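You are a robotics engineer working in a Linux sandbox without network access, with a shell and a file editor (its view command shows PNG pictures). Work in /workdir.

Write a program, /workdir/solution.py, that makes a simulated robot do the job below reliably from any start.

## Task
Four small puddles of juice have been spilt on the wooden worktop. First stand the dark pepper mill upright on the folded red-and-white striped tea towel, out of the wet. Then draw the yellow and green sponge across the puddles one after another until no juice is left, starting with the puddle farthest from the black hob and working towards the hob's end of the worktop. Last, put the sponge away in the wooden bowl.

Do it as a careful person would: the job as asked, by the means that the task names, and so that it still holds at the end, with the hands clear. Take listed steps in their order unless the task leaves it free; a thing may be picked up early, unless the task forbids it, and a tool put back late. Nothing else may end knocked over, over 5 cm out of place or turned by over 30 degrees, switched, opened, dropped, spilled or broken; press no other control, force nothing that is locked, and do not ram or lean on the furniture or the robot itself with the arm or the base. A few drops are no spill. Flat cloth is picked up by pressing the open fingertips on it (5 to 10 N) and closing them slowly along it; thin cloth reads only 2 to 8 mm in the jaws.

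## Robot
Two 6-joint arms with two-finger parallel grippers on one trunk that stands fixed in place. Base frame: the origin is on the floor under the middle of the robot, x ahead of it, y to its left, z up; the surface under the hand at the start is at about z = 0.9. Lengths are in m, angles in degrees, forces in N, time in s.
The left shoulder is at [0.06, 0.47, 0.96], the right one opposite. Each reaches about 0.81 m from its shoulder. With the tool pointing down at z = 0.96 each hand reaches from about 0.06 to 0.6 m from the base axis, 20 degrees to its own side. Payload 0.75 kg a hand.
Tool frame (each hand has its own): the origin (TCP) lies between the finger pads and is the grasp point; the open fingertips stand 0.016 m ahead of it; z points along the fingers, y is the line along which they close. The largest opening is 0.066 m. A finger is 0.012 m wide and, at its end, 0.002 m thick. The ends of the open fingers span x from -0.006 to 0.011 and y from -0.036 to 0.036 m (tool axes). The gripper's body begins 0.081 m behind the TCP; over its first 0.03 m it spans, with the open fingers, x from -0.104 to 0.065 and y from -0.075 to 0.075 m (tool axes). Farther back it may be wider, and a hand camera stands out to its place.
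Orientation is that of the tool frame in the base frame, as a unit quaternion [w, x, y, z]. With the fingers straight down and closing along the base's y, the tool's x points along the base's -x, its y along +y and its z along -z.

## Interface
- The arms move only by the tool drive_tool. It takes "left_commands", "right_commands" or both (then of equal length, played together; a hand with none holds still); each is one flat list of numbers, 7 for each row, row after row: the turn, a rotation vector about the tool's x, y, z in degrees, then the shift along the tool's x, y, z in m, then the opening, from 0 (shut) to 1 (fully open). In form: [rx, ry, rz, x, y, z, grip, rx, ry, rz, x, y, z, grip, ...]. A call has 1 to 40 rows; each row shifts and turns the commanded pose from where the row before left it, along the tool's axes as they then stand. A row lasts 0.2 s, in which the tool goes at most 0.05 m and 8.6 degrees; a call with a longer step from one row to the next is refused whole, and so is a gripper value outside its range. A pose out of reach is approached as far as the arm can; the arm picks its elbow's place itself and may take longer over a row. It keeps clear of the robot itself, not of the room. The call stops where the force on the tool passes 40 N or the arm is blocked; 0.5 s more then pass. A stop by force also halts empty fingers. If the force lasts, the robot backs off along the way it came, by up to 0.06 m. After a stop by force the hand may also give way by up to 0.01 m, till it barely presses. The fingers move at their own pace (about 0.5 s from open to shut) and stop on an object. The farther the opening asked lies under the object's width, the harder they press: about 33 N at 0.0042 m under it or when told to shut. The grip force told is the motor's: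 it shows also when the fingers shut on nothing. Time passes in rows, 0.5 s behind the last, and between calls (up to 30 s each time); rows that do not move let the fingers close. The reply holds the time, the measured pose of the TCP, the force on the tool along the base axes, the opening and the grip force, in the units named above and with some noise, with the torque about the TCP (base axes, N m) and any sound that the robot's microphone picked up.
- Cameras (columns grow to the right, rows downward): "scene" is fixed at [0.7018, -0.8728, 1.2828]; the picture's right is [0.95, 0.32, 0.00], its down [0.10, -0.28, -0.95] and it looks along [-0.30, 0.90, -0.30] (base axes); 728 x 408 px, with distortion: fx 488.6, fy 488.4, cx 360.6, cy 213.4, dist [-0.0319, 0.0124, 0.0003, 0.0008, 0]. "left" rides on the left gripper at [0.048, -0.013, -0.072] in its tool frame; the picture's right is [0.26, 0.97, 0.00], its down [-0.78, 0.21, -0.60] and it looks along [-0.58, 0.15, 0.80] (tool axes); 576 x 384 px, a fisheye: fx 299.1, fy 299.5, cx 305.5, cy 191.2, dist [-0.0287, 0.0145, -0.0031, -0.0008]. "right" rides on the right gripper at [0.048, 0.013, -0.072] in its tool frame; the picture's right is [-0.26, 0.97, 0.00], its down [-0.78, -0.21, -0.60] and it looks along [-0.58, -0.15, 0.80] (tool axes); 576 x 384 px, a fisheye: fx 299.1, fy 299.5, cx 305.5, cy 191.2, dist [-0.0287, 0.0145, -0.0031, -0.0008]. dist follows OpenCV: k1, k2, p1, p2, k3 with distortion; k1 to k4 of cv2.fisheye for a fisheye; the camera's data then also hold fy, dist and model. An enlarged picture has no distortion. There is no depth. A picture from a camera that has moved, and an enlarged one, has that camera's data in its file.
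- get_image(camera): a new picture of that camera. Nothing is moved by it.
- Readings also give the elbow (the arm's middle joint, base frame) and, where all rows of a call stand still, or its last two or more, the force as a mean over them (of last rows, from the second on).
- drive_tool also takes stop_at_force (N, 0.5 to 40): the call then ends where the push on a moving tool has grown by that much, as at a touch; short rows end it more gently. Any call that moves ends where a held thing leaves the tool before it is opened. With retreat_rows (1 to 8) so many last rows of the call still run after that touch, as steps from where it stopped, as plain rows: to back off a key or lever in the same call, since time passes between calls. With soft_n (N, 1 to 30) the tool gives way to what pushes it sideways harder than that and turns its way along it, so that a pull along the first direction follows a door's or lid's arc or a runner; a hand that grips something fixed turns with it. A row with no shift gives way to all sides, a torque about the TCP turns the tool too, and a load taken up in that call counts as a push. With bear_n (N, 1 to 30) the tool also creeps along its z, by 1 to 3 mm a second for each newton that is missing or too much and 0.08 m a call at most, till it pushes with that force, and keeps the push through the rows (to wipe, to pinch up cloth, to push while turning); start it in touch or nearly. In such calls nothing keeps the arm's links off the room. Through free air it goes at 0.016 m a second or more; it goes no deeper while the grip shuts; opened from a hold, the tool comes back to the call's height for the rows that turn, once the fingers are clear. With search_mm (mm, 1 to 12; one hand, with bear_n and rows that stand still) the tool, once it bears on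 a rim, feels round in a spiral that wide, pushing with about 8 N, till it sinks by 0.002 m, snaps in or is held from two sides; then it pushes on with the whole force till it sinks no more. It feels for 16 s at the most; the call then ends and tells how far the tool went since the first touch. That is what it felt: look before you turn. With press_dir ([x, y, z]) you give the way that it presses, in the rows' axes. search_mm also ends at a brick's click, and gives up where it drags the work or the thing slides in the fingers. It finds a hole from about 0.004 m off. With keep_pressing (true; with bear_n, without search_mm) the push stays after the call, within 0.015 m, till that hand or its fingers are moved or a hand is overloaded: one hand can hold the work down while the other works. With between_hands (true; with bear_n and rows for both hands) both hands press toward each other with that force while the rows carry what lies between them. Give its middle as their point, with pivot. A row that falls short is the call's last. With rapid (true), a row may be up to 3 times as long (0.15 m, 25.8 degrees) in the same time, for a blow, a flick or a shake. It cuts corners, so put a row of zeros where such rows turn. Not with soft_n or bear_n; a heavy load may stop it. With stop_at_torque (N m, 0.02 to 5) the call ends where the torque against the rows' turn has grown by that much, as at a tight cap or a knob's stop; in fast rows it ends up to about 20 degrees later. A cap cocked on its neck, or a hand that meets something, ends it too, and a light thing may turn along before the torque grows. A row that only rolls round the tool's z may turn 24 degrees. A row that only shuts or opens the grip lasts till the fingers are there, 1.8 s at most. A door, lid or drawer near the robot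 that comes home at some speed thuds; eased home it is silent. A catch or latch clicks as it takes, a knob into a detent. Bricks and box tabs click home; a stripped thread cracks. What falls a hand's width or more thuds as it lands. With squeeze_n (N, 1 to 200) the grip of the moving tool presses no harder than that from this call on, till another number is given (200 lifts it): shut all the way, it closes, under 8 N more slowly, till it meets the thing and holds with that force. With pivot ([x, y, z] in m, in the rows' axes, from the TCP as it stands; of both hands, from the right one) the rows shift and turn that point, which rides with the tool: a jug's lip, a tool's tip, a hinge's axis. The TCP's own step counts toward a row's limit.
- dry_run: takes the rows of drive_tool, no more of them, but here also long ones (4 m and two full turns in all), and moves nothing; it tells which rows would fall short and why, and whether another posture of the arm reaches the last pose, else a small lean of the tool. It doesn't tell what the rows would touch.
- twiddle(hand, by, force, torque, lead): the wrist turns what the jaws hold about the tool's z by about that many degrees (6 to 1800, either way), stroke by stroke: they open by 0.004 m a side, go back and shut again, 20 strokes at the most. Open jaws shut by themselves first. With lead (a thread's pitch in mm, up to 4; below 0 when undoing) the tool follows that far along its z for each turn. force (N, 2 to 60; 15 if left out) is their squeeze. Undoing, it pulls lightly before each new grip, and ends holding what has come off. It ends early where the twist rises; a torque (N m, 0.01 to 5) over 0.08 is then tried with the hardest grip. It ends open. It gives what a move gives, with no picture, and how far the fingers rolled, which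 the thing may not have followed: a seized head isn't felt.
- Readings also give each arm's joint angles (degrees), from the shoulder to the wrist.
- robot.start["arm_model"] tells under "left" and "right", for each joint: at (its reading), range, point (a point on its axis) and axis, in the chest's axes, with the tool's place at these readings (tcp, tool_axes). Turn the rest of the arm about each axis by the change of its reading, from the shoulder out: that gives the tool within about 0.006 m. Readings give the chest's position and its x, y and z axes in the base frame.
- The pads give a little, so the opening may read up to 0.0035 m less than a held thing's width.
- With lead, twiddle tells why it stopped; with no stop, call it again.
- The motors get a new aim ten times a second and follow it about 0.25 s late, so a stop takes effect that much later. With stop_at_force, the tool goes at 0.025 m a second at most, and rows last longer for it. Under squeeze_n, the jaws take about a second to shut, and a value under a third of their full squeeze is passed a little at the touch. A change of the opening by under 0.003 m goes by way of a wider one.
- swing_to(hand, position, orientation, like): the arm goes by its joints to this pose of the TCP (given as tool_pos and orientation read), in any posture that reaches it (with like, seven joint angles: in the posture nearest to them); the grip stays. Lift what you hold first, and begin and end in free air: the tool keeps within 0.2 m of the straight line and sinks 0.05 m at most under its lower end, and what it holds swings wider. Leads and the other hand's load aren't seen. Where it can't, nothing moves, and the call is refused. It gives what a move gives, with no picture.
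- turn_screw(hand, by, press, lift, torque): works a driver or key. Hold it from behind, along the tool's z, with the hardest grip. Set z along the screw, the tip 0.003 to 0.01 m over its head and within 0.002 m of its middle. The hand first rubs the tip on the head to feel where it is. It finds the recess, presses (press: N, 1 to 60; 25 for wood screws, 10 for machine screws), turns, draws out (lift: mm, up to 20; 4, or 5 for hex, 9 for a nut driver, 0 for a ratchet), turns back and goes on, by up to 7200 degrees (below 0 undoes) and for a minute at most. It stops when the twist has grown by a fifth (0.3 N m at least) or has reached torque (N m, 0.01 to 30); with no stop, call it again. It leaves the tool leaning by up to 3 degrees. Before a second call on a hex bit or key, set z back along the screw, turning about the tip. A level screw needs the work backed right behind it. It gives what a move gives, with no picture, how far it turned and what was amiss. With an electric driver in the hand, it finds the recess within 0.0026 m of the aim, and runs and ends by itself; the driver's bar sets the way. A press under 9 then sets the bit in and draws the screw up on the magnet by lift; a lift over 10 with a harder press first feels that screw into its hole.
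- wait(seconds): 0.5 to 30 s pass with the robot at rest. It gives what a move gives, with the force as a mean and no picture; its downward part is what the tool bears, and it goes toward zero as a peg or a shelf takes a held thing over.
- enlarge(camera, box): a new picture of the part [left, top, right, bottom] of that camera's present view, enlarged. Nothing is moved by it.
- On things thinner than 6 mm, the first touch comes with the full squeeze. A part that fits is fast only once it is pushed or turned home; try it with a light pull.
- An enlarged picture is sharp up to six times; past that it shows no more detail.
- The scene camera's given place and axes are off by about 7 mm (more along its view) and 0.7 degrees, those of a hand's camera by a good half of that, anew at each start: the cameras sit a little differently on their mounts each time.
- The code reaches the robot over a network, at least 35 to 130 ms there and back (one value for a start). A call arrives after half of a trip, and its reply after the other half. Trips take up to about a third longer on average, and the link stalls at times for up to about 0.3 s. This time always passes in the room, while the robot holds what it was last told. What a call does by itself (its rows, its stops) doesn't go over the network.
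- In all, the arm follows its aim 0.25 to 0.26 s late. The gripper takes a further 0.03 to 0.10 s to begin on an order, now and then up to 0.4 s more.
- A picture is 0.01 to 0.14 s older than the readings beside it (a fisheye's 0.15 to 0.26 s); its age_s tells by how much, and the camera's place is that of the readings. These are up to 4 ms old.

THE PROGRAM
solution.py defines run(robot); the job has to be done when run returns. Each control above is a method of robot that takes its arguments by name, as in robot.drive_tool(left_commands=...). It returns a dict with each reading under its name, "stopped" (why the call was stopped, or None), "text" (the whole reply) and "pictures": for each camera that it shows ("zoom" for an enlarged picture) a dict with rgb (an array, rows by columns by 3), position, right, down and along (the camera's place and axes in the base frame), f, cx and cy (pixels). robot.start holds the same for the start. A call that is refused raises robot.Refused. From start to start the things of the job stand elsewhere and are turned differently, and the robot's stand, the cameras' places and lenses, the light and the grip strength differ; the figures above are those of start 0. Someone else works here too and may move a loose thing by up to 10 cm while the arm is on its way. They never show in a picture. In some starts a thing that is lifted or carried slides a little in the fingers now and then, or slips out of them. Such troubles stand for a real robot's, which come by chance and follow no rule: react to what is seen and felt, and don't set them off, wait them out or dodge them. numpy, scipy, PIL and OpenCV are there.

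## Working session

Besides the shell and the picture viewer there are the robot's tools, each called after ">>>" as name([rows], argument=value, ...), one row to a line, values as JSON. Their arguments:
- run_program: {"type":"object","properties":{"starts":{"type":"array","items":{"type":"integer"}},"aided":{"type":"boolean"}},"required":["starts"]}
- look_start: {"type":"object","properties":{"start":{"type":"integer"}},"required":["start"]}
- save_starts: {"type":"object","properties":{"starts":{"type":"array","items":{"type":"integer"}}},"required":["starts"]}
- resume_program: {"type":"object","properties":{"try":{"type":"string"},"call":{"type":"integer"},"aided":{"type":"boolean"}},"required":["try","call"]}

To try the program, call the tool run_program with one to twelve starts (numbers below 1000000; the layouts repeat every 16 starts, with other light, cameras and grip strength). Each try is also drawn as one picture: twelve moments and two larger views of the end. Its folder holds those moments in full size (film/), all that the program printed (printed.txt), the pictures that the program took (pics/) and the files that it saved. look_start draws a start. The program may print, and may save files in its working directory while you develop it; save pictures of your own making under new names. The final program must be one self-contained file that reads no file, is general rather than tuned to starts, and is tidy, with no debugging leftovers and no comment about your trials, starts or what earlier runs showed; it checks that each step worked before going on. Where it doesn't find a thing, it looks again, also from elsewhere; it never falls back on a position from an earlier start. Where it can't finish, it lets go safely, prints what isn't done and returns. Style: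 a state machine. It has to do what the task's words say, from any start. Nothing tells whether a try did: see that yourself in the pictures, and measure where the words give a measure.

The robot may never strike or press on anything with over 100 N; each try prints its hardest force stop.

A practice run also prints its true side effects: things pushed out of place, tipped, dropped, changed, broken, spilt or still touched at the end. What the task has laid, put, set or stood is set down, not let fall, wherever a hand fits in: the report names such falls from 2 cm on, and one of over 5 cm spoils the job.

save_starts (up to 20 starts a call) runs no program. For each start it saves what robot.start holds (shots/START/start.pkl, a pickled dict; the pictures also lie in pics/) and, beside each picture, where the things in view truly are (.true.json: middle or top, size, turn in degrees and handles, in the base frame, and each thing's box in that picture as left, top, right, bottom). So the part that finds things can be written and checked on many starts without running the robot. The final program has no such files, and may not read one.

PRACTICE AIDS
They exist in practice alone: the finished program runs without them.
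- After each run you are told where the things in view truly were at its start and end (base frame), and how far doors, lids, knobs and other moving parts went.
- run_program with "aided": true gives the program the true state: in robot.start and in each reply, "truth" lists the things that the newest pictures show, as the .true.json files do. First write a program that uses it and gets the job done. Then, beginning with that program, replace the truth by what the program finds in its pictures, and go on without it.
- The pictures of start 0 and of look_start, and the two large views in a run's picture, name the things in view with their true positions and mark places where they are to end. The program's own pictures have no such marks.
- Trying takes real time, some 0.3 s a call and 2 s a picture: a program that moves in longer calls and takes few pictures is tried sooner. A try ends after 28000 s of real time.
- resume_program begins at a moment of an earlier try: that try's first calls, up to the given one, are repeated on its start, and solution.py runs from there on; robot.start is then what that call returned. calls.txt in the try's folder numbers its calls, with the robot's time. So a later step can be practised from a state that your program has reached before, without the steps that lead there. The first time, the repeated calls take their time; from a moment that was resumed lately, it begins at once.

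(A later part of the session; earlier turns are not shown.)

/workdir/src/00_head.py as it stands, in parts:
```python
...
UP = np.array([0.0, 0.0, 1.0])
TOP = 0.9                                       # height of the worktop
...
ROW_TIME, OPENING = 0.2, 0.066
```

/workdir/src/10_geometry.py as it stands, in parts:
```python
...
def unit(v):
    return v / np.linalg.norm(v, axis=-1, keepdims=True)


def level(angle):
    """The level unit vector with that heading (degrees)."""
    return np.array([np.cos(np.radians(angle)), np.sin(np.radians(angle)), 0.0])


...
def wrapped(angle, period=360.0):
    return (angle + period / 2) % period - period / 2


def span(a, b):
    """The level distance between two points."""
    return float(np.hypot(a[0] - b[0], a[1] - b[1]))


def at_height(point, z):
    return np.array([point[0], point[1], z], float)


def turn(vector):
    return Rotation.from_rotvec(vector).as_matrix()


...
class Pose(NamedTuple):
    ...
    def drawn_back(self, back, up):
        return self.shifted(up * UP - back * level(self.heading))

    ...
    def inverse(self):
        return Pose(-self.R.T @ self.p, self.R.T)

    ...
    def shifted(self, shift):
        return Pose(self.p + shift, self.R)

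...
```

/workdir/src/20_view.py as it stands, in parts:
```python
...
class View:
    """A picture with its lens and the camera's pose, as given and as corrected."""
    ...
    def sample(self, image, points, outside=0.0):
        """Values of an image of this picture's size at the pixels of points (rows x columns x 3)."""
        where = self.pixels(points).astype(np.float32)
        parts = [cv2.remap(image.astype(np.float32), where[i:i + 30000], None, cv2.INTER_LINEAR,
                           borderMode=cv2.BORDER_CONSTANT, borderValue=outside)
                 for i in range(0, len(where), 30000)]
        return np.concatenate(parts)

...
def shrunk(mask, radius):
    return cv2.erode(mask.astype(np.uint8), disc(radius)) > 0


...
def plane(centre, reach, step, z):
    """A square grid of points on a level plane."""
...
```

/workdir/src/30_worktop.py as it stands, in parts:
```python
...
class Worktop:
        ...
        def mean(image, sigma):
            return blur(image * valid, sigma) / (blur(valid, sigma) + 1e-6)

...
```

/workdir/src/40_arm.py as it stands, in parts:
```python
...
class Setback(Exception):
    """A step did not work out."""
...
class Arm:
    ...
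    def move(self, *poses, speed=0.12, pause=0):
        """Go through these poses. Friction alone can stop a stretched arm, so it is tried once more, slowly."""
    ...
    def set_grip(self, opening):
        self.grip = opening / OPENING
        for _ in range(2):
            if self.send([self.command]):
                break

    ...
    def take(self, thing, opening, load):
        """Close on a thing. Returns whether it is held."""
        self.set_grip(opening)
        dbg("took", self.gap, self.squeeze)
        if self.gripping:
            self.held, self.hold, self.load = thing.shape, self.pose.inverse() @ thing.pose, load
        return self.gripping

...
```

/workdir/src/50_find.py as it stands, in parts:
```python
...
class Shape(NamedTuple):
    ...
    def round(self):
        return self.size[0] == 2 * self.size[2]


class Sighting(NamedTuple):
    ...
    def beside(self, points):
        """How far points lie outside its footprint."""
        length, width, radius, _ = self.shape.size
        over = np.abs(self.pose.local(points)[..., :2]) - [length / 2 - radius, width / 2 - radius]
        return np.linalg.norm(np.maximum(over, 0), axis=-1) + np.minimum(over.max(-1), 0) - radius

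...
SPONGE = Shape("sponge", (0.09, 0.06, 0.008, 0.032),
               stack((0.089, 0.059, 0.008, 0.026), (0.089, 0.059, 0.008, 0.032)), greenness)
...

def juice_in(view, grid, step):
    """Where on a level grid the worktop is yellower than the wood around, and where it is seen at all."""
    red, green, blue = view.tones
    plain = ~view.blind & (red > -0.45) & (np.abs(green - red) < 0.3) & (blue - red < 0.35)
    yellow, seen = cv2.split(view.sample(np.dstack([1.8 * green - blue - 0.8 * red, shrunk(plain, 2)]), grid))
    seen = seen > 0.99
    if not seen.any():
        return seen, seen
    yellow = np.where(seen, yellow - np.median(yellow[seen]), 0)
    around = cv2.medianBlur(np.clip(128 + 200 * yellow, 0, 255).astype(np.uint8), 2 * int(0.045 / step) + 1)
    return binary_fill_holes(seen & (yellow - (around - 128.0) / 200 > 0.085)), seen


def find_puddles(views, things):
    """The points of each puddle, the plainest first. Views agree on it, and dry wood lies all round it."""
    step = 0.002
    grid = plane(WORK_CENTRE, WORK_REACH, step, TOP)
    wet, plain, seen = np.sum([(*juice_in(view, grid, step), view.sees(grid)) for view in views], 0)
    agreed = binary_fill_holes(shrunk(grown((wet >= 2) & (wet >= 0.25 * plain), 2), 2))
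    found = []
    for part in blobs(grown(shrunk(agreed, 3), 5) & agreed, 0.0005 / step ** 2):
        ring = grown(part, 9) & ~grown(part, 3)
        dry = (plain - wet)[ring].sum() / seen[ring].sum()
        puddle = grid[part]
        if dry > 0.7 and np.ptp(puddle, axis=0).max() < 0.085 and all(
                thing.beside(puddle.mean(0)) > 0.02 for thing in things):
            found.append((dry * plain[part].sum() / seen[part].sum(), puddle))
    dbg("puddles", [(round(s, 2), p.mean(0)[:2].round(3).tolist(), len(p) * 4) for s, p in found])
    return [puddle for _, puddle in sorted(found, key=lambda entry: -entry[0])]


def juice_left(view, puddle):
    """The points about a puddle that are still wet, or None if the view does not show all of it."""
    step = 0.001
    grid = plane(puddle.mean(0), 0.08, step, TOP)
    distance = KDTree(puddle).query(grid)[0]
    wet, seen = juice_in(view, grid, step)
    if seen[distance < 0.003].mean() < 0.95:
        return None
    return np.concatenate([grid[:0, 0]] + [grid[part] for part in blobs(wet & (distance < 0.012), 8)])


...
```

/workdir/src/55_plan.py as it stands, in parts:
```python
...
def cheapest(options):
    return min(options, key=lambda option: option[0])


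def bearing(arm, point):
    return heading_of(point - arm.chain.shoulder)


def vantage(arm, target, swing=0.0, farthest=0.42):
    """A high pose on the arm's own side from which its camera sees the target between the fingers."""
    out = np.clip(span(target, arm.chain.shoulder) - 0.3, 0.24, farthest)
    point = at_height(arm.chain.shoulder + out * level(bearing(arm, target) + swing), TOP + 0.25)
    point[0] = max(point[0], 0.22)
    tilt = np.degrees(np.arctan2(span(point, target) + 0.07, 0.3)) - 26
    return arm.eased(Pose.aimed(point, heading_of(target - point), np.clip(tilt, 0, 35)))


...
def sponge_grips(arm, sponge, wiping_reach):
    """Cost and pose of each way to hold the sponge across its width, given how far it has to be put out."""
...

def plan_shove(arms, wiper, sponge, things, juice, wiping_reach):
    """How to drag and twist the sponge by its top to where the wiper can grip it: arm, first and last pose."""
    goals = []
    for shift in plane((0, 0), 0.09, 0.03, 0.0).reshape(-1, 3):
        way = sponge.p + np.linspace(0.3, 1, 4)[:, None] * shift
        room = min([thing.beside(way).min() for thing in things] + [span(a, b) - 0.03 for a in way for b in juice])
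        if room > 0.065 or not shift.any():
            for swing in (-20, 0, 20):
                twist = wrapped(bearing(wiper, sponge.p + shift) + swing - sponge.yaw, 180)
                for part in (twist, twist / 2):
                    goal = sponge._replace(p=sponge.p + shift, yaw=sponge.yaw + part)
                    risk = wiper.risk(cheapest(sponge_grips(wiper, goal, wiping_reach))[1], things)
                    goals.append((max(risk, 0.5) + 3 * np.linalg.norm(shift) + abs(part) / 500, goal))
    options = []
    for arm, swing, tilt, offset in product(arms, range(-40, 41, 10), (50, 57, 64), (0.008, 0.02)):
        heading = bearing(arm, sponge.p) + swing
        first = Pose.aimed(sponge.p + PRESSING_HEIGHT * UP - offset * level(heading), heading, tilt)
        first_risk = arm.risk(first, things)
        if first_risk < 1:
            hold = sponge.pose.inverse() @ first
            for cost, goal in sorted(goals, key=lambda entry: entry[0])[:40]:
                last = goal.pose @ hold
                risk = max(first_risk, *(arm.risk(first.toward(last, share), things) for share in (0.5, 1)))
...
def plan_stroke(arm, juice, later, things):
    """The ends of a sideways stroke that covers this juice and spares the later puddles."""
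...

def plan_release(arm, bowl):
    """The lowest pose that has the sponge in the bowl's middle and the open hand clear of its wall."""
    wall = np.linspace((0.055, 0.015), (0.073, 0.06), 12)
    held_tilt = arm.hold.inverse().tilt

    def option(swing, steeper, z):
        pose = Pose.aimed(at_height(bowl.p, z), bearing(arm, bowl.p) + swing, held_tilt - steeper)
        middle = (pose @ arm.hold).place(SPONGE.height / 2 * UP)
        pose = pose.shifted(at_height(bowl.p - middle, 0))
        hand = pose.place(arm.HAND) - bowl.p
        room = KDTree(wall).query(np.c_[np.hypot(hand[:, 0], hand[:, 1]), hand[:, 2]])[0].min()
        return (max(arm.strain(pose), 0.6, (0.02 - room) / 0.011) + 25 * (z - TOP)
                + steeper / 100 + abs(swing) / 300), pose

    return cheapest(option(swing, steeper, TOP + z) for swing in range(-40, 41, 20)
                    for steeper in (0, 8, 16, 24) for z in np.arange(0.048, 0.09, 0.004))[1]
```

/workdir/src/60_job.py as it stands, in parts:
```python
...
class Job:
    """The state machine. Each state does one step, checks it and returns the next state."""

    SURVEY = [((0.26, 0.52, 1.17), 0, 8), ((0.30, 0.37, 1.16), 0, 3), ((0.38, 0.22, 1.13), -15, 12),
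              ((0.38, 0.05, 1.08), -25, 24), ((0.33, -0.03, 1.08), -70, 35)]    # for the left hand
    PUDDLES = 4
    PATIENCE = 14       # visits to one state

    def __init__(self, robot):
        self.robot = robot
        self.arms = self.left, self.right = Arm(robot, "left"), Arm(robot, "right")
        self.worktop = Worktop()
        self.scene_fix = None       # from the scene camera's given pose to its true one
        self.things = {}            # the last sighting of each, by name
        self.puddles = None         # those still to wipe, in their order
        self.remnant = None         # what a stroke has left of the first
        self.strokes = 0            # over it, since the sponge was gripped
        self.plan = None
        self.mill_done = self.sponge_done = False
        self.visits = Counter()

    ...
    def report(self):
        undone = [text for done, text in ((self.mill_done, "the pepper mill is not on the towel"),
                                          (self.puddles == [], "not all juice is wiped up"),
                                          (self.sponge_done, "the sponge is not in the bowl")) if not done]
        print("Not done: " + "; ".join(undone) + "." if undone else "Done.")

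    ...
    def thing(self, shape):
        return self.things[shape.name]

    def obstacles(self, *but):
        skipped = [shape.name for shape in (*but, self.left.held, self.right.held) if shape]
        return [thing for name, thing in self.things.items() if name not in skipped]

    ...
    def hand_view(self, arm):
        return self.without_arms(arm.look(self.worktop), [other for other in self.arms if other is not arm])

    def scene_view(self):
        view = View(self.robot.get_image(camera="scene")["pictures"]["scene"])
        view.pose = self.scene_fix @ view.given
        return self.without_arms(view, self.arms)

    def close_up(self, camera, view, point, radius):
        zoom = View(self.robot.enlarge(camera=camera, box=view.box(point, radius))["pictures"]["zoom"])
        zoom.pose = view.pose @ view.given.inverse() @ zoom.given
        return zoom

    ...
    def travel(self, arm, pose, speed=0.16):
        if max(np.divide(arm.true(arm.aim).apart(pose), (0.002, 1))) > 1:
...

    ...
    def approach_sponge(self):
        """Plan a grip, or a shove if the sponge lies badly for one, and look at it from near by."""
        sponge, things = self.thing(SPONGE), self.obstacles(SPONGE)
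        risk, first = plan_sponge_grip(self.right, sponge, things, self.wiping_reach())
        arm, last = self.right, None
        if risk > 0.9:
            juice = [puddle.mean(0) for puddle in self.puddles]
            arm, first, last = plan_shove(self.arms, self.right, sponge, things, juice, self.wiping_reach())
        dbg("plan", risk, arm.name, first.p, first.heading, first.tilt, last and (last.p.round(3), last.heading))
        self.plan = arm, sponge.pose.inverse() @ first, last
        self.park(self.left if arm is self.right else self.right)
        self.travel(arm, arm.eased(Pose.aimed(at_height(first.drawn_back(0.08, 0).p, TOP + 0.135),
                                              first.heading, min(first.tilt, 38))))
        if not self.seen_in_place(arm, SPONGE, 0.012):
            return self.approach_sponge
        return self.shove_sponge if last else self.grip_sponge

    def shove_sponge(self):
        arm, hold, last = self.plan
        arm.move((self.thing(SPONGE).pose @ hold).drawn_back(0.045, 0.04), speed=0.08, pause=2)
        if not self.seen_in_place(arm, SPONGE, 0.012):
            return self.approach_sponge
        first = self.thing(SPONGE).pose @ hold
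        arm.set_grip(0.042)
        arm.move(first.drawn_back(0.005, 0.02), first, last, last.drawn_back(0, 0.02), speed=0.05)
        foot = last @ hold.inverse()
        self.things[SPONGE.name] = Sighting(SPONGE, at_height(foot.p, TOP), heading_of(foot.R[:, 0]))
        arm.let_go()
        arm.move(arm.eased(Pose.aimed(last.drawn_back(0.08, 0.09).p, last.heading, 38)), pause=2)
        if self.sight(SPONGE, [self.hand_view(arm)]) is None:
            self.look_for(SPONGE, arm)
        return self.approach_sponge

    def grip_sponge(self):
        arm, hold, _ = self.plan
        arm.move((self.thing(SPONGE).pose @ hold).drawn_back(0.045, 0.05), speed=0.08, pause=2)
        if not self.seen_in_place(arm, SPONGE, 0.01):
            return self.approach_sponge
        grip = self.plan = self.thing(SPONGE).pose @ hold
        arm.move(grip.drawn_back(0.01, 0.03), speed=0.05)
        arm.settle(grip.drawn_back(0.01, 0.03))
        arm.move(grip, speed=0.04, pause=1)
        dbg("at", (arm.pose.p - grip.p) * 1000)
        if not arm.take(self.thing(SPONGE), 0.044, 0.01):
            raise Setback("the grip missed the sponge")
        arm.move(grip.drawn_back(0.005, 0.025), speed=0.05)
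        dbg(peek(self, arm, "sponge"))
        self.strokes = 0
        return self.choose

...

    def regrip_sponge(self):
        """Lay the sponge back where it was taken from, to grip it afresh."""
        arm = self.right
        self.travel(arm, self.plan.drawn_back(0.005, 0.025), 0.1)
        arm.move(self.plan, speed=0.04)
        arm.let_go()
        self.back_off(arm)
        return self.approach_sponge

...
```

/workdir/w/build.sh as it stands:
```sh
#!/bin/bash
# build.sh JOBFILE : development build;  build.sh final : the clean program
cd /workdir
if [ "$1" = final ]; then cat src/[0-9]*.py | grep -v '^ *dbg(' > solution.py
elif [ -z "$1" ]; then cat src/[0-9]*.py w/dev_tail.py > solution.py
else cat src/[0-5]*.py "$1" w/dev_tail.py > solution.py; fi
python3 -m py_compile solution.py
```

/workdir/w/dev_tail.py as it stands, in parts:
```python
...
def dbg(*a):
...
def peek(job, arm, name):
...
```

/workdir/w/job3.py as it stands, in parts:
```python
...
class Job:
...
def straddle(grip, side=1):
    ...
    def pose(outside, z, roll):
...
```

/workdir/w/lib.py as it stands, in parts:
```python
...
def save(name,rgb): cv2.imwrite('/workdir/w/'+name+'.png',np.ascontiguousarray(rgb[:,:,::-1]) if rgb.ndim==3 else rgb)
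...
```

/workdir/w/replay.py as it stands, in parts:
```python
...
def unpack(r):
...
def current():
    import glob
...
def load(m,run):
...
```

```bash
cd /workdir/w; cat > t_j.py <<'E'
from lib import *
import replay,sys
m=replay.current()
def local(img,seen,step):
    img=np.where(seen,img-np.median(img[seen]),0)
    return img-(cv2.medianBlur(np.clip(128+200*img,0,255).astype(np.uint8),2*int(0.045/step)+1)-128.0)/200
for run in ('007_start0','007_start1','007_start6','008_start14','009_start12','009_start4','010_start13'):
    V=[v for v in replay.load(m,run) if v.fisheye][:9]
    P=m.find_puddles(V,[])[:4]
    for v in V:
        r,g,b=v.tones;out=[]
        for p in P:
            grid=m.plane(p.mean(0),0.08,0.002,0.9)
            wet,seen=m.juice_in(v,grid,0.002)
            d=m.KDTree(np.concatenate(P)).query(grid)[0]
            ins=m.shrunk(m.KDTree(p).query(grid)[0]<0.002,3)
            if seen[ins].mean()<0.9 or np.linalg.norm(v.pose.p-p.mean(0))>0.45: continue
            Y=local(v.sample(1.8*g-b-0.8*r,grid),seen,0.002);R=local(v.sample(-r,grid),seen,0.002)
            wood=seen&(d>0.01)&(np.linalg.norm(grid-p.mean(0),axis=-1)<0.05)
            out.append((np.median(Y[ins]),np.median(R[ins]),np.percentile(Y[wood],99),np.percentile(R[wood],99),np.percentile((Y+R)[wood],99)))
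        if out:
            o=np.array(out)
            print(run,v.call,v.cam,len(o),'red',np.median(v.red[v.wood()]).round(),'juice Y %.2f R %.2f sum %.2f'%(o[:,0].min(),o[:,1].min(),(o[:,0]+o[:,1]).min()),'wood Y %.2f R %.2f sum %.2f'%tuple(o[:,2:].max(0)))
E
python3 t_j.py
```

```text
007_start0 7 left 1 red 255.0 juice Y 0.02 R -0.00 sum 0.02 wood Y 0.02 R 0.01 sum 0.01
007_start0 9 left 3 red 232.0 juice Y 0.04 R 0.03 sum 0.07 wood Y 0.02 R 0.01 sum 0.02
007_start0 11 left 4 red 252.0 juice Y 0.06 R 0.03 sum 0.09 wood Y 0.02 R 0.01 sum 0.03
007_start0 13 left 2 red 245.0 juice Y 0.21 R 0.04 sum 0.25 wood Y 0.03 R 0.01 sum 0.04
007_start0 16 right 1 red 230.0 juice Y 0.23 R 0.03 sum 0.26 wood Y 0.01 R 0.01 sum 0.01
007_start0 18 right 3 red 244.0 juice Y 0.03 R 0.02 sum 0.05 wood Y 0.02 R 0.01 sum 0.02
007_start0 20 right 4 red 214.0 juice Y 0.13 R 0.03 sum 0.16 wood Y 0.03 R 0.01 sum 0.04
007_start0 22 right 2 red 215.0 juice Y 0.23 R 0.04 sum 0.27 wood Y 0.03 R 0.01 sum 0.04
007_start0 25 left 1 red 255.0 juice Y -0.00 R -0.00 sum -0.00 wood Y 0.01 R 0.01 sum 0.01
007_start1 9 left 2 red 233.0 juice Y 0.03 R 0.03 sum 0.05 wood Y 0.01 R 0.01 sum 0.01
007_start1 11 left 4 red 238.0 juice Y 0.03 R 0.03 sum 0.06 wood Y 0.02 R 0.01 sum 0.02
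007_start1 13 left 3 red 228.0 juice Y 0.21 R 0.04 sum 0.25 wood Y 0.02 R 0.01 sum 0.03
007_start1 16 right 1 red 255.0 juice Y 0.10 R 0.00 sum 0.10 wood Y 0.01 R 0.01 sum 0.02
007_start1 18 right 4 red 254.0 juice Y 0.02 R 0.03 sum 0.05 wood Y 0.01 R 0.01 sum 0.01
007_start1 20 right 4 red 248.0 juice Y 0.06 R 0.04 sum 0.10 wood Y 0.04 R 0.01 sum 0.05
007_start1 22 right 1 red 235.0 juice Y 0.26 R 0.05 sum 0.31 wood Y 0.03 R 0.01 sum 0.04
007_start1 25 left 1 red 251.0 juice Y 0.01 R 0.02 sum 0.03 wood Y 0.01 R 0.01 sum 0.01
007_start6 9 left 2 red 256.0 juice Y 0.00 R -0.00 sum 0.00 wood Y 0.01 R 0.01 sum 0.01
007_start6 11 left 4 red 256.0 juice Y 0.02 R -0.00 sum 0.02 wood Y 0.01 R 0.01 sum 0.02
007_start6 13 left 3 red 255.0 juice Y 0.19 R -0.00 sum 0.19 wood Y 0.03 R 0.01 sum 0.03
007_start6 16 right 2 red 255.0 juice Y 0.15 R 0.03 sum 0.18 wood Y 0.02 R 0.01 sum 0.02
007_start6 18 right 4 red 256.0 juice Y -0.00 R -0.00 sum -0.00 wood Y 0.01 R 0.01 sum 0.02
007_start6 20 right 4 red 255.0 juice Y -0.00 R -0.00 sum -0.00 wood Y 0.03 R 0.01 sum 0.03
007_start6 22 right 1 red 255.0 juice Y 0.20 R 0.00 sum 0.21 wood Y 0.03 R 0.01 sum 0.03
008_start14 9 left 2 red 243.0 juice Y 0.03 R 0.03 sum 0.06 wood Y 0.01 R 0.01 sum 0.01
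008_start14 11 left 4 red 221.0 juice Y 0.02 R 0.02 sum 0.05 wood Y 0.02 R 0.01 sum 0.02
008_start14 13 left 3 red 245.0 juice Y 0.09 R 0.02 sum 0.11 wood Y 0.01 R 0.01 sum 0.02
008_start14 16 right 2 red 228.0 juice Y 0.10 R 0.03 sum 0.13 wood Y 0.01 R 0.01 sum 0.02
008_start14 18 right 4 red 239.0 juice Y 0.03 R 0.03 sum 0.06 wood Y 0.02 R 0.01 sum 0.02
008_start14 20 right 4 red 225.0 juice Y 0.02 R 0.03 sum 0.05 wood Y 0.02 R 0.01 sum 0.02
008_start14 22 right 1 red 245.0 juice Y 0.16 R 0.03 sum 0.18 wood Y 0.01 R 0.01 sum 0.02
008_start14 25 left 1 red 223.0 juice Y 0.06 R 0.03 sum 0.10 wood Y 0.01 R 0.01 sum 0.01
009_start12 9 left 3 red 255.0 juice Y 0.01 R -0.00 sum 0.01 wood Y 0.02 R 0.01 sum 0.02
009_start12 11 left 4 red 255.0 juice Y 0.00 R -0.00 sum 0.01 wood Y 0.02 R 0.01 sum 0.02
009_start12 13 left 2 red 255.0 juice Y 0.19 R 0.02 sum 0.22 wood Y 0.02 R 0.01 sum 0.02
009_start12 16 right 1 red 250.0 juice Y 0.18 R 0.05 sum 0.23 wood Y 0.01 R 0.01 sum 0.01
009_start12 18 right 3 red 256.0 juice Y 0.01 R 0.00 sum 0.02 wood Y 0.02 R 0.01 sum 0.02
009_start12 20 right 4 red 249.0 juice Y 0.03 R 0.03 sum 0.05 wood Y 0.02 R 0.01 sum 0.02
009_start12 22 right 2 red 231.0 juice Y 0.12 R 0.03 sum 0.15 wood Y 0.03 R 0.01 sum 0.04
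009_start4 7 left 1 red 245.0 juice Y 0.02 R 0.01 sum 0.03 wood Y 0.02 R 0.01 sum 0.01
009_start4 9 left 4 red 231.0 juice Y 0.03 R 0.02 sum 0.05 wood Y 0.02 R 0.02 sum 0.02
009_start4 11 left 4 red 241.0 juice Y 0.02 R 0.02 sum 0.05 wood Y 0.03 R 0.03 sum 0.03
009_start4 13 left 1 red 239.0 juice Y 0.18 R 0.02 sum 0.20 wood Y 0.01 R 0.02 sum 0.02
009_start4 18 right 3 red 215.0 juice Y 0.03 R 0.02 sum 0.05 wood Y 0.02 R 0.02 sum 0.02
009_start4 20 right 4 red 229.0 juice Y 0.01 R 0.02 sum 0.03 wood Y 0.03 R 0.01 sum 0.03
009_start4 22 right 2 red 253.0 juice Y 0.21 R 0.03 sum 0.24 wood Y 0.02 R 0.01 sum 0.02
010_start13 11 left 3 red 254.0 juice Y 0.03 R 0.02 sum 0.04 wood Y 0.02 R 0.01 sum 0.02
010_start13 13 left 4 red 256.0 juice Y 0.17 R 0.00 sum 0.17 wood Y 0.02 R 0.01 sum 0.02
010_start13 15 left 2 red 254.0 juice Y 0.20 R 0.03 sum 0.23 wood Y 0.02 R 0.01 sum 0.02
010_start13 22 right 2 red 256.0 juice Y 0.02 R 0.00 sum 0.02 wood Y 0.02 R 0.01 sum 0.02
010_start13 24 right 4 red 246.0 juice Y 0.24 R 0.04 sum 0.29 wood Y 0.03 R 0.01 sum 0.04
```

```bash
cd /workdir/w; cat > t_j.py <<'E'
from lib import *
import replay,sys
m=replay.current()
def local(img,seen,step):
    img=np.where(seen,img-np.median(img[seen]),0)
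    return img-(cv2.medianBlur(np.clip(128+200*img,0,255).astype(np.uint8),2*int(0.045/step)+1)-128.0)/200
im=np.full((900,900,3),255,np.uint8)
for e in (15,30,45,60,75): cv2.circle(im,(450,450),(90-e)*5,(200,200,200),1); cv2.putText(im,str(e),(450,450-(90-e)*5),0,0.5,(0,0,0))
for run in ('007_start0','007_start1','007_start6','008_start14','009_start12','009_start4','010_start13'):
    A=replay.load(m,run)
    V=[v for v in A if v.fisheye][:9]
    P=m.find_puddles(V,[])[:4]
    for v in A:
        if v.call>75: continue
        r,g,b=v.tones;out=[]
        for p in P:
            grid=m.plane(p.mean(0),0.08,0.002,0.9)
            wet,seen=m.juice_in(v,grid,0.002)
            ins=m.shrunk(m.KDTree(p).query(grid)[0]<0.002,3)
            if seen[ins].mean()<0.9: continue
            Y=np.median(local(v.sample(1.8*g-b-0.8*r,grid),seen,0.002)[ins])
            d=m.unit(p.mean(0)-v.pose.p);z=np.degrees(np.arccos(-d[2]));u=m.unit(d[:2])*z*5
            c=(255,0,0) if Y<0.08 else (255,170,0) if Y<0.14 else (0,160,0)
            cv2.circle(im,(int(450-u[1]),int(450-u[0])),5,c,-1)
save('a',im)
E
python3 t_j.py
```

```text
(no output)
```

View /workdir/w/a.png

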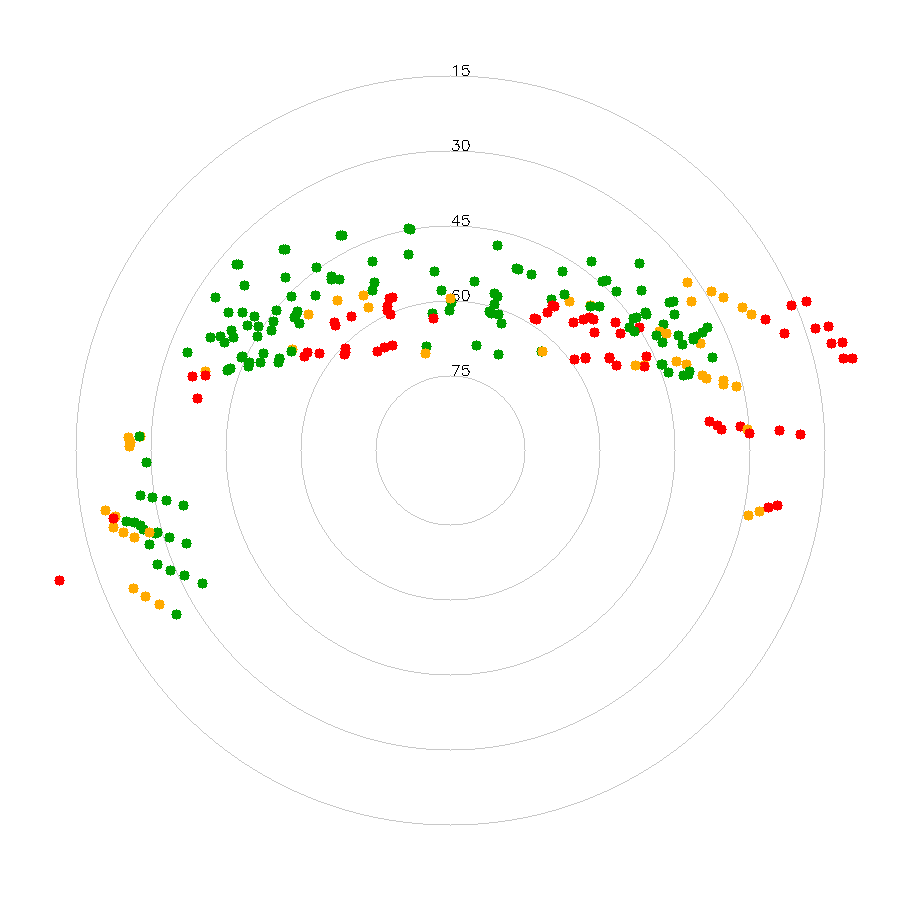

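```bash
cd /workdir; python3 - <<'E'
def sub(p,a,b):
    s=open(p).read(); assert s.count(a)==1,(p,a,s.count(a)); open(p,'w').write(s.replace(a,b))
p='src/50_find.py'
s=open(p).read()
a=s.index('def juice_in(');b=s.index('def find_puddles(')
s=s[:a]+'''def juice_in(view, grid, step, darker=0.0, least=0.085):
    """Where on a level grid the worktop is yellower (and darker) than the wood around, and where it is seen."""
    red, green, blue = view.tones
    plain = ~view.blind & (red > -0.6) & (np.abs(green - red) < 0.3) & (blue - red < 0.35)
    tint = 1.8 * green - blue - (0.8 + darker) * red
    tint, seen = cv2.split(view.sample(np.dstack([tint, shrunk(plain, 2)]), grid))
    seen = seen > 0.99
    if not seen.any():
        return seen, seen
    tint = np.where(seen, tint - np.median(tint[seen]), 0)
    around = cv2.medianBlur(np.clip(128 + 200 * tint, 0, 255).astype(np.uint8), 2 * int(0.045 / step) + 1)
    return binary_fill_holes(seen & (tint - (around - 128.0) / 200 > least)), seen


'''+s[b:]
s=s.replace("red > -0.6) & (np.abs","red > -0.45) & (np.abs")
s=s.replace('''    """The points about a puddle that are still wet, or None if the view does not show all of it."""''','''    """The points about a puddle that are still wet, not merely damp; None if not all of it is in view."""''')
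s=s.replace("wet, seen = juice_in(view, grid, step)\n","wet, seen = juice_in(view, grid, step, darker=2.5, least=0.17)\n")
open(p,'w').write(s)

p='src/55_plan.py'
sub(p,'''def vantage(arm, target, swing=0.0, farthest=0.42):''','''def vantage(arm, target, swing=0.0, distance=0.3, farthest=0.42):''')
sub(p,"span(target, arm.chain.shoulder) - 0.3, 0.24","span(target, arm.chain.shoulder) - distance, 0.24")
sub(p,'''def plan_shove(''','''def straddle(grip):
    """The way down to a grip on the sponge, which is all but as wide as the open jaws.

    The hand rolls so that one fingertip gets down beside the sponge first. That one nudges
    the sponge along, which leaves all the play to the other.
    """
    tip = Pose(np.array([0.011, -OPENING / 2, 0.016]), np.eye(3))

    def pose(nudge, height, roll):
        point = at_height((grip @ tip).p + nudge * grip.R[:, 1], TOP + SPONGE.height + height)
        return Pose(point, grip.R @ turn(np.radians(roll) * UP)) @ tip.inverse()

    return [pose(-0.004, 0.01, 15), pose(-0.004, -0.003, 15), pose(0.004, -0.004, 15), pose(0.0055, -0.004, 0),
            grip.shifted(0.0055 * grip.R[:, 1])]


def plan_shove(''')
s=open(p).read()
a=s.index('    goals = []\n');b=s.index('    options = []\n')
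s=s[:a]+'''    def room(point):
        return np.array([thing.beside(point) for thing in things] + [span(point, spot) - 0.03 for spot in juice])

    goals, least = [], np.minimum(0.065, room(sponge.p) - 0.002)
    for shift in plane((0, 0), 0.09, 0.03, 0.0).reshape(-1, 3):
        if all(np.all(room(sponge.p + share * shift) > least) for share in np.linspace(0.25, 1, 4)):
            for swing in (-20, 0, 20):
                twist = wrapped(bearing(wiper, sponge.p + shift) + swing - sponge.yaw, 180)
                for part in (twist, twist / 2):
                    goal = sponge._replace(p=sponge.p + shift, yaw=sponge.yaw + part)
                    risk = wiper.risk(cheapest(sponge_grips(wiper, goal, wiping_reach))[1], things)
                    if np.linalg.norm(shift) > 0.01 or abs(part) > 10:
                        goals.append((max(risk, 0.5) + 3 * np.linalg.norm(shift) + abs(part) / 500, goal))
'''+s[b:]
s=s.replace('''def plan_release(''','''def plan_withdrawal(arm, puddle, things):
    """Where to hold the sponge so that the other hand has a clear view of a puddle."""
    tool = arm.hold.inverse()

    def option(direction, swing):
        foot = puddle.mean(0) + 0.14 * level(direction) + 0.03 * UP
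        pose = Sighting(SPONGE, foot, bearing(arm, foot) + swing).pose @ tool
        return (max(arm.risk(pose, things), 0.6) + abs(direction + 120) / 200
                + abs(pose.heading - arm.pose.heading) / 100), pose

    return cheapest(option(direction, swing) for direction in range(-135, 46, 15) for swing in range(-40, 41, 10))[1]


def plan_release(''')
open(p,'w').write(s)

p='src/60_job.py'
sub(p,'''        self.strokes = 0            # over it, since the sponge was gripped
''','''        self.strokes = 0            # over it so far
        self.shoves = 0             # since the sponge was last gripped
        self.juice_stayed = False
''')
sub(p,"(self.puddles == [], ","(self.puddles == [] and not self.juice_stayed, ")
sub(p,"        if risk > 0.9:\n","        if risk > min(0.9 + 0.08 * self.shoves, 1.15):\n")
sub(p,"        arm.set_grip(0.042)\n","        self.shoves += 1\n        arm.set_grip(0.042)\n")
s=open(p).read()
a=s.index("        grip = self.plan = self.thing(SPONGE).pose @ hold");b=s.index('    def regrip_sponge')
s=s[:a]+'''        way = straddle(self.thing(SPONGE).pose @ hold)
        arm.move(*way, speed=0.03)
        grip = self.plan = way[-1]
        dbg("at", (arm.pose.p - grip.p) * 1000)
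        if arm.pose.p[2] > grip.p[2] + 0.003:
            raise Setback("a finger is on top of the sponge")
        if not arm.take(self.thing(SPONGE)._replace(p=(grip @ hold.inverse()).p), 0.042, 0.01):
            raise Setback("the grip missed the sponge")
        squeeze = arm.squeeze
        arm.move(grip.drawn_back(0.005, 0.02), speed=0.04)
        dbg(peek(self, arm, "sponge"))
        self.shoves = 0
        return self.choose if arm.squeeze > 0.7 * squeeze else self.regrip_sponge

    def wipe(self):
        """Draw the sponge to and fro across the first puddle, then take it out of the way."""
        arm = self.right
        juice = self.puddles[0] if self.remnant is None else self.remnant
        start, end = plan_stroke(arm, juice, self.puddles[1:], self.obstacles())
        press = -(0.007 if self.strokes % 2 else 0.004) * UP
        self.travel(arm, start.drawn_back(0.005, 0.022), 0.1)
        arm.move(start.shifted(press), end.shifted(press), speed=0.05)
        dbg("pressed", (arm.pose.p - end.p) * 1000, peek(self, arm, "sponge"))
        arm.move(start.shifted(press), start.drawn_back(0.005, 0.025), speed=0.05)
        self.strokes += 1
        self.travel(arm, plan_withdrawal(arm, self.puddles[0], self.obstacles()), 0.1)
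        return self.check_puddle

    def check_puddle(self):
        puddle, remains = self.puddles[0], []
        middle = puddle.mean(0)
        for swing in (-8, 10, -20):
            self.travel(self.left, vantage(self.left, middle, swing, 0.23, 0.55))
            views = {"left": self.hand_view(self.left), "scene": self.scene_view()}
            remains = [juice_left(self.close_up(name, view, middle, 0.09), puddle) for name, view in views.items()]
            dbg("left", [None if part is None else len(part) for part in remains])
            remains = [part for part in remains if part is not None]
            if remains:
                break
        self.remnant = max(remains, key=len, default=puddle)
        dry = len(self.remnant) <= 15 * (self.strokes - 1)
        if not dry and self.strokes < self.STROKES:
            return self.wipe if self.strokes % 2 else self.regrip_sponge
        self.juice_stayed |= not dry
        self.puddles, self.remnant, self.strokes = self.puddles[1:], None, 0
        return self.choose

'''+s[b:]
s=s.replace('''    PATIENCE = 14       # visits to one state
''','''    STROKES = 5         # over one puddle
    PATIENCE = 24       # visits to one state
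''')
open(p,'w').write(s)
E
w/build.sh; cd w; cat > t_j.py <<'E'
from lib import *
import replay,sys
m=replay.current()
A=replay.load(m,'010_start13')
V=[v for v in A if v.fisheye][:10]
P=sorted(m.find_puddles(V,[])[:4],key=lambda p:-p.mean(0)[1])
for v in A:
    if v.call in (94,103,177,186):
        print(v.call,[None if x is None else len(x) for x in [m.juice_left(v,p) for p in P]])
A=replay.load(m,'008_start14')
V=[v for v in A if v.fisheye][:9]
P=sorted(m.find_puddles(V,[])[:4],key=lambda p:-p.mean(0)[1])
print([p.mean(0).round(3) for p in P])
D=pickle.load(open(f'/workdir/runs/008_start14/log.pkl','rb'))
sc=[v for v in A if not v.fisheye]
print([(v.call,v.cam) for v in sc])
for c in (76,80,89,99):
    v=m.View(replay.unpack(D['log'][c-1][2])['pictures']['zoom'])
    if sc: v.pose=sc[0].pose@sc[0].given.inverse()@v.given
    print(c,[None if x is None else len(x) for x in [m.juice_left(v,p) for p in P]])
E
python3 t_j.py
```

```text
94 [25, None, None, None]
103 [0, None, None, None]
177 [0, None, None, None]
186 [0, None, None, None]
[array([0.421, 0.022, 0.9  ]), array([ 0.422, -0.067,  0.9  ]), array([ 0.425, -0.156,  0.9  ]), array([ 0.423, -0.247,  0.9  ])]
[(5, 'scene')]
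76 [None, None, None, None]
80 [1719, 1793, None, None]
89 [1719, 1135, 0, None]
99 [1724, 1132, 0, 289]
```

>>> run_program(starts=[13,14,3], aided=true)

```text
start 13: the program ran to its end; ended at 566 s after 318 calls; force stops 1, the hardest at 40 N; side effects: none; picture: runs/013_start13/film.png
truly, at the start (base frame, m): pepper mill middle [0.632, 0.272, 0.937], turned -40.0 degrees; folded tea towel middle [0.385, 0.37, 0.908], turned -49.0 degrees; sponge middle [0.617, 0.036, 0.916]; wooden bowl middle [0.635, -0.222, 0.931], turned -81.0 degrees; kitchen scale tare button middle [0.584, -0.525, 0.919], slid to -0.0 (shut 0.0, open 0.002); ramekin middle [0.62, -0.66, 0.923], turned -90.0 degrees; kitchen scale middle [0.67, -0.47, 0.909], turned -90.0 degrees
truly, at the end (base frame, m): pepper mill middle [0.402, 0.363, 0.954], turned -32.0 degrees; folded tea towel middle [0.385, 0.37, 0.908], turned -49.0 degrees; sponge middle [0.635, -0.222, 0.937]; wooden bowl middle [0.639, -0.222, 0.931], turned -80.0 degrees; head of the pepper mill middle [0.402, 0.363, 1.021], turned to -0.0 degrees (shut 0.0, open 360.0); top of the pepper mill middle [0.402, 0.363, 0.989], turned -32.0 degrees; kitchen scale tare button middle [0.584, -0.525, 0.919], slid to -0.0 (shut 0.0, open 0.002)
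truly, parts that move: kitchen scale tare button slides from 0 (shut) to 2 (open) mm: -0 at the start, -0 to -0 on the way, -0 at the end; head of the pepper mill turns from 0 (shut) to 360 (open) degrees: 0 at the start, 0 to 0 on the way, -0 at the end; right double base unit door turns from 0 (shut) to 108 (open) degrees: 0 at the start, 0 to 0 on the way, 0 at the end
Not done: not all juice is wiped up.

start 14: the program ran to its end; ended at 370 s after 197 calls; force stops 0; side effects: none; picture: runs/013_start14/film.png
truly, at the start (base frame, m): pepper mill middle [0.582, 0.122, 0.937], turned -40.0 degrees; folded tea towel middle [0.369, 0.316, 0.908], turned -127.0 degrees; sponge middle [0.592, -0.08, 0.916]; wooden bowl middle [0.576, -0.303, 0.931], turned -13.0 degrees; head of the pepper mill middle [0.582, 0.122, 1.004], turned to 0.0 degrees (shut 0.0, open 360.0); top of the pepper mill middle [0.582, 0.122, 0.972], turned -40.0 degrees
truly, at the end (base frame, m): pepper mill middle [0.371, 0.317, 0.954], turned -33.0 degrees; folded tea towel middle [0.369, 0.316, 0.908], turned -127.0 degrees; sponge middle [0.575, -0.304, 0.941]; wooden bowl middle [0.584, -0.302, 0.931], turned -13.0 degrees; head of the pepper mill middle [0.371, 0.317, 1.021], turned to 0.0 degrees (shut 0.0, open 360.0); kitchen scale tare button middle [0.534, -0.675, 0.919], slid to -0.0 (shut 0.0, open 0.002)
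truly, parts that move: head of the pepper mill turns from 0 (shut) to 360 (open) degrees: 0 at the start, 0 to 0 on the way, 0 at the end; kitchen scale tare button slides from 0 (shut) to 2 (open) mm: -0 at the start, -0 to -0 on the way, -0 at the end; right double base unit door turns from 0 (shut) to 108 (open) degrees: 0 at the start, 0 to 0 on the way, 0 at the end
Done.

start 3: the program ran to its end; ended at 570 s after 303 calls; force stops 0; side effects: none; picture: runs/013_start3/film.png
truly, at the start (base frame, m): pepper mill middle [0.582, 0.122, 0.937], turned -40.0 degrees; folded tea towel middle [0.386, 0.285, 0.908], turned -151.0 degrees; sponge middle [0.581, -0.177, 0.916]; wooden bowl middle [0.566, -0.352, 0.931], turned -98.0 degrees; head of the pepper mill middle [0.582, 0.122, 1.004], turned to 0.0 degrees (shut 0.0, open 360.0)
truly, at the end (base frame, m): pepper mill middle [0.388, 0.283, 0.954], turned -36.0 degrees; folded tea towel middle [0.386, 0.285, 0.908], turned -151.0 degrees; sponge middle [0.569, -0.35, 0.94]; wooden bowl middle [0.575, -0.351, 0.931], turned -98.0 degrees; head of the pepper mill middle [0.388, 0.283, 1.021], turned to 0.0 degrees (shut 0.0, open 360.0); kitchen scale tare button middle [0.534, -0.675, 0.919], slid to -0.0 (shut 0.0, open 0.002)
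truly, parts that move: head of the pepper mill turns from 0 (shut) to 360 (open) degrees: 0 at the start, 0 to 0 on the way, 0 at the end; kitchen scale tare button slides from 0 (shut) to 2 (open) mm: -0 at the start, -0 to -0 on the way, -0 at the end; right double base unit door turns from 0 (shut) to 108 (open) degrees: 0 at the start, 0 to 0 on the way, 0 at the end
Not done: not all juice is wiped up.
```

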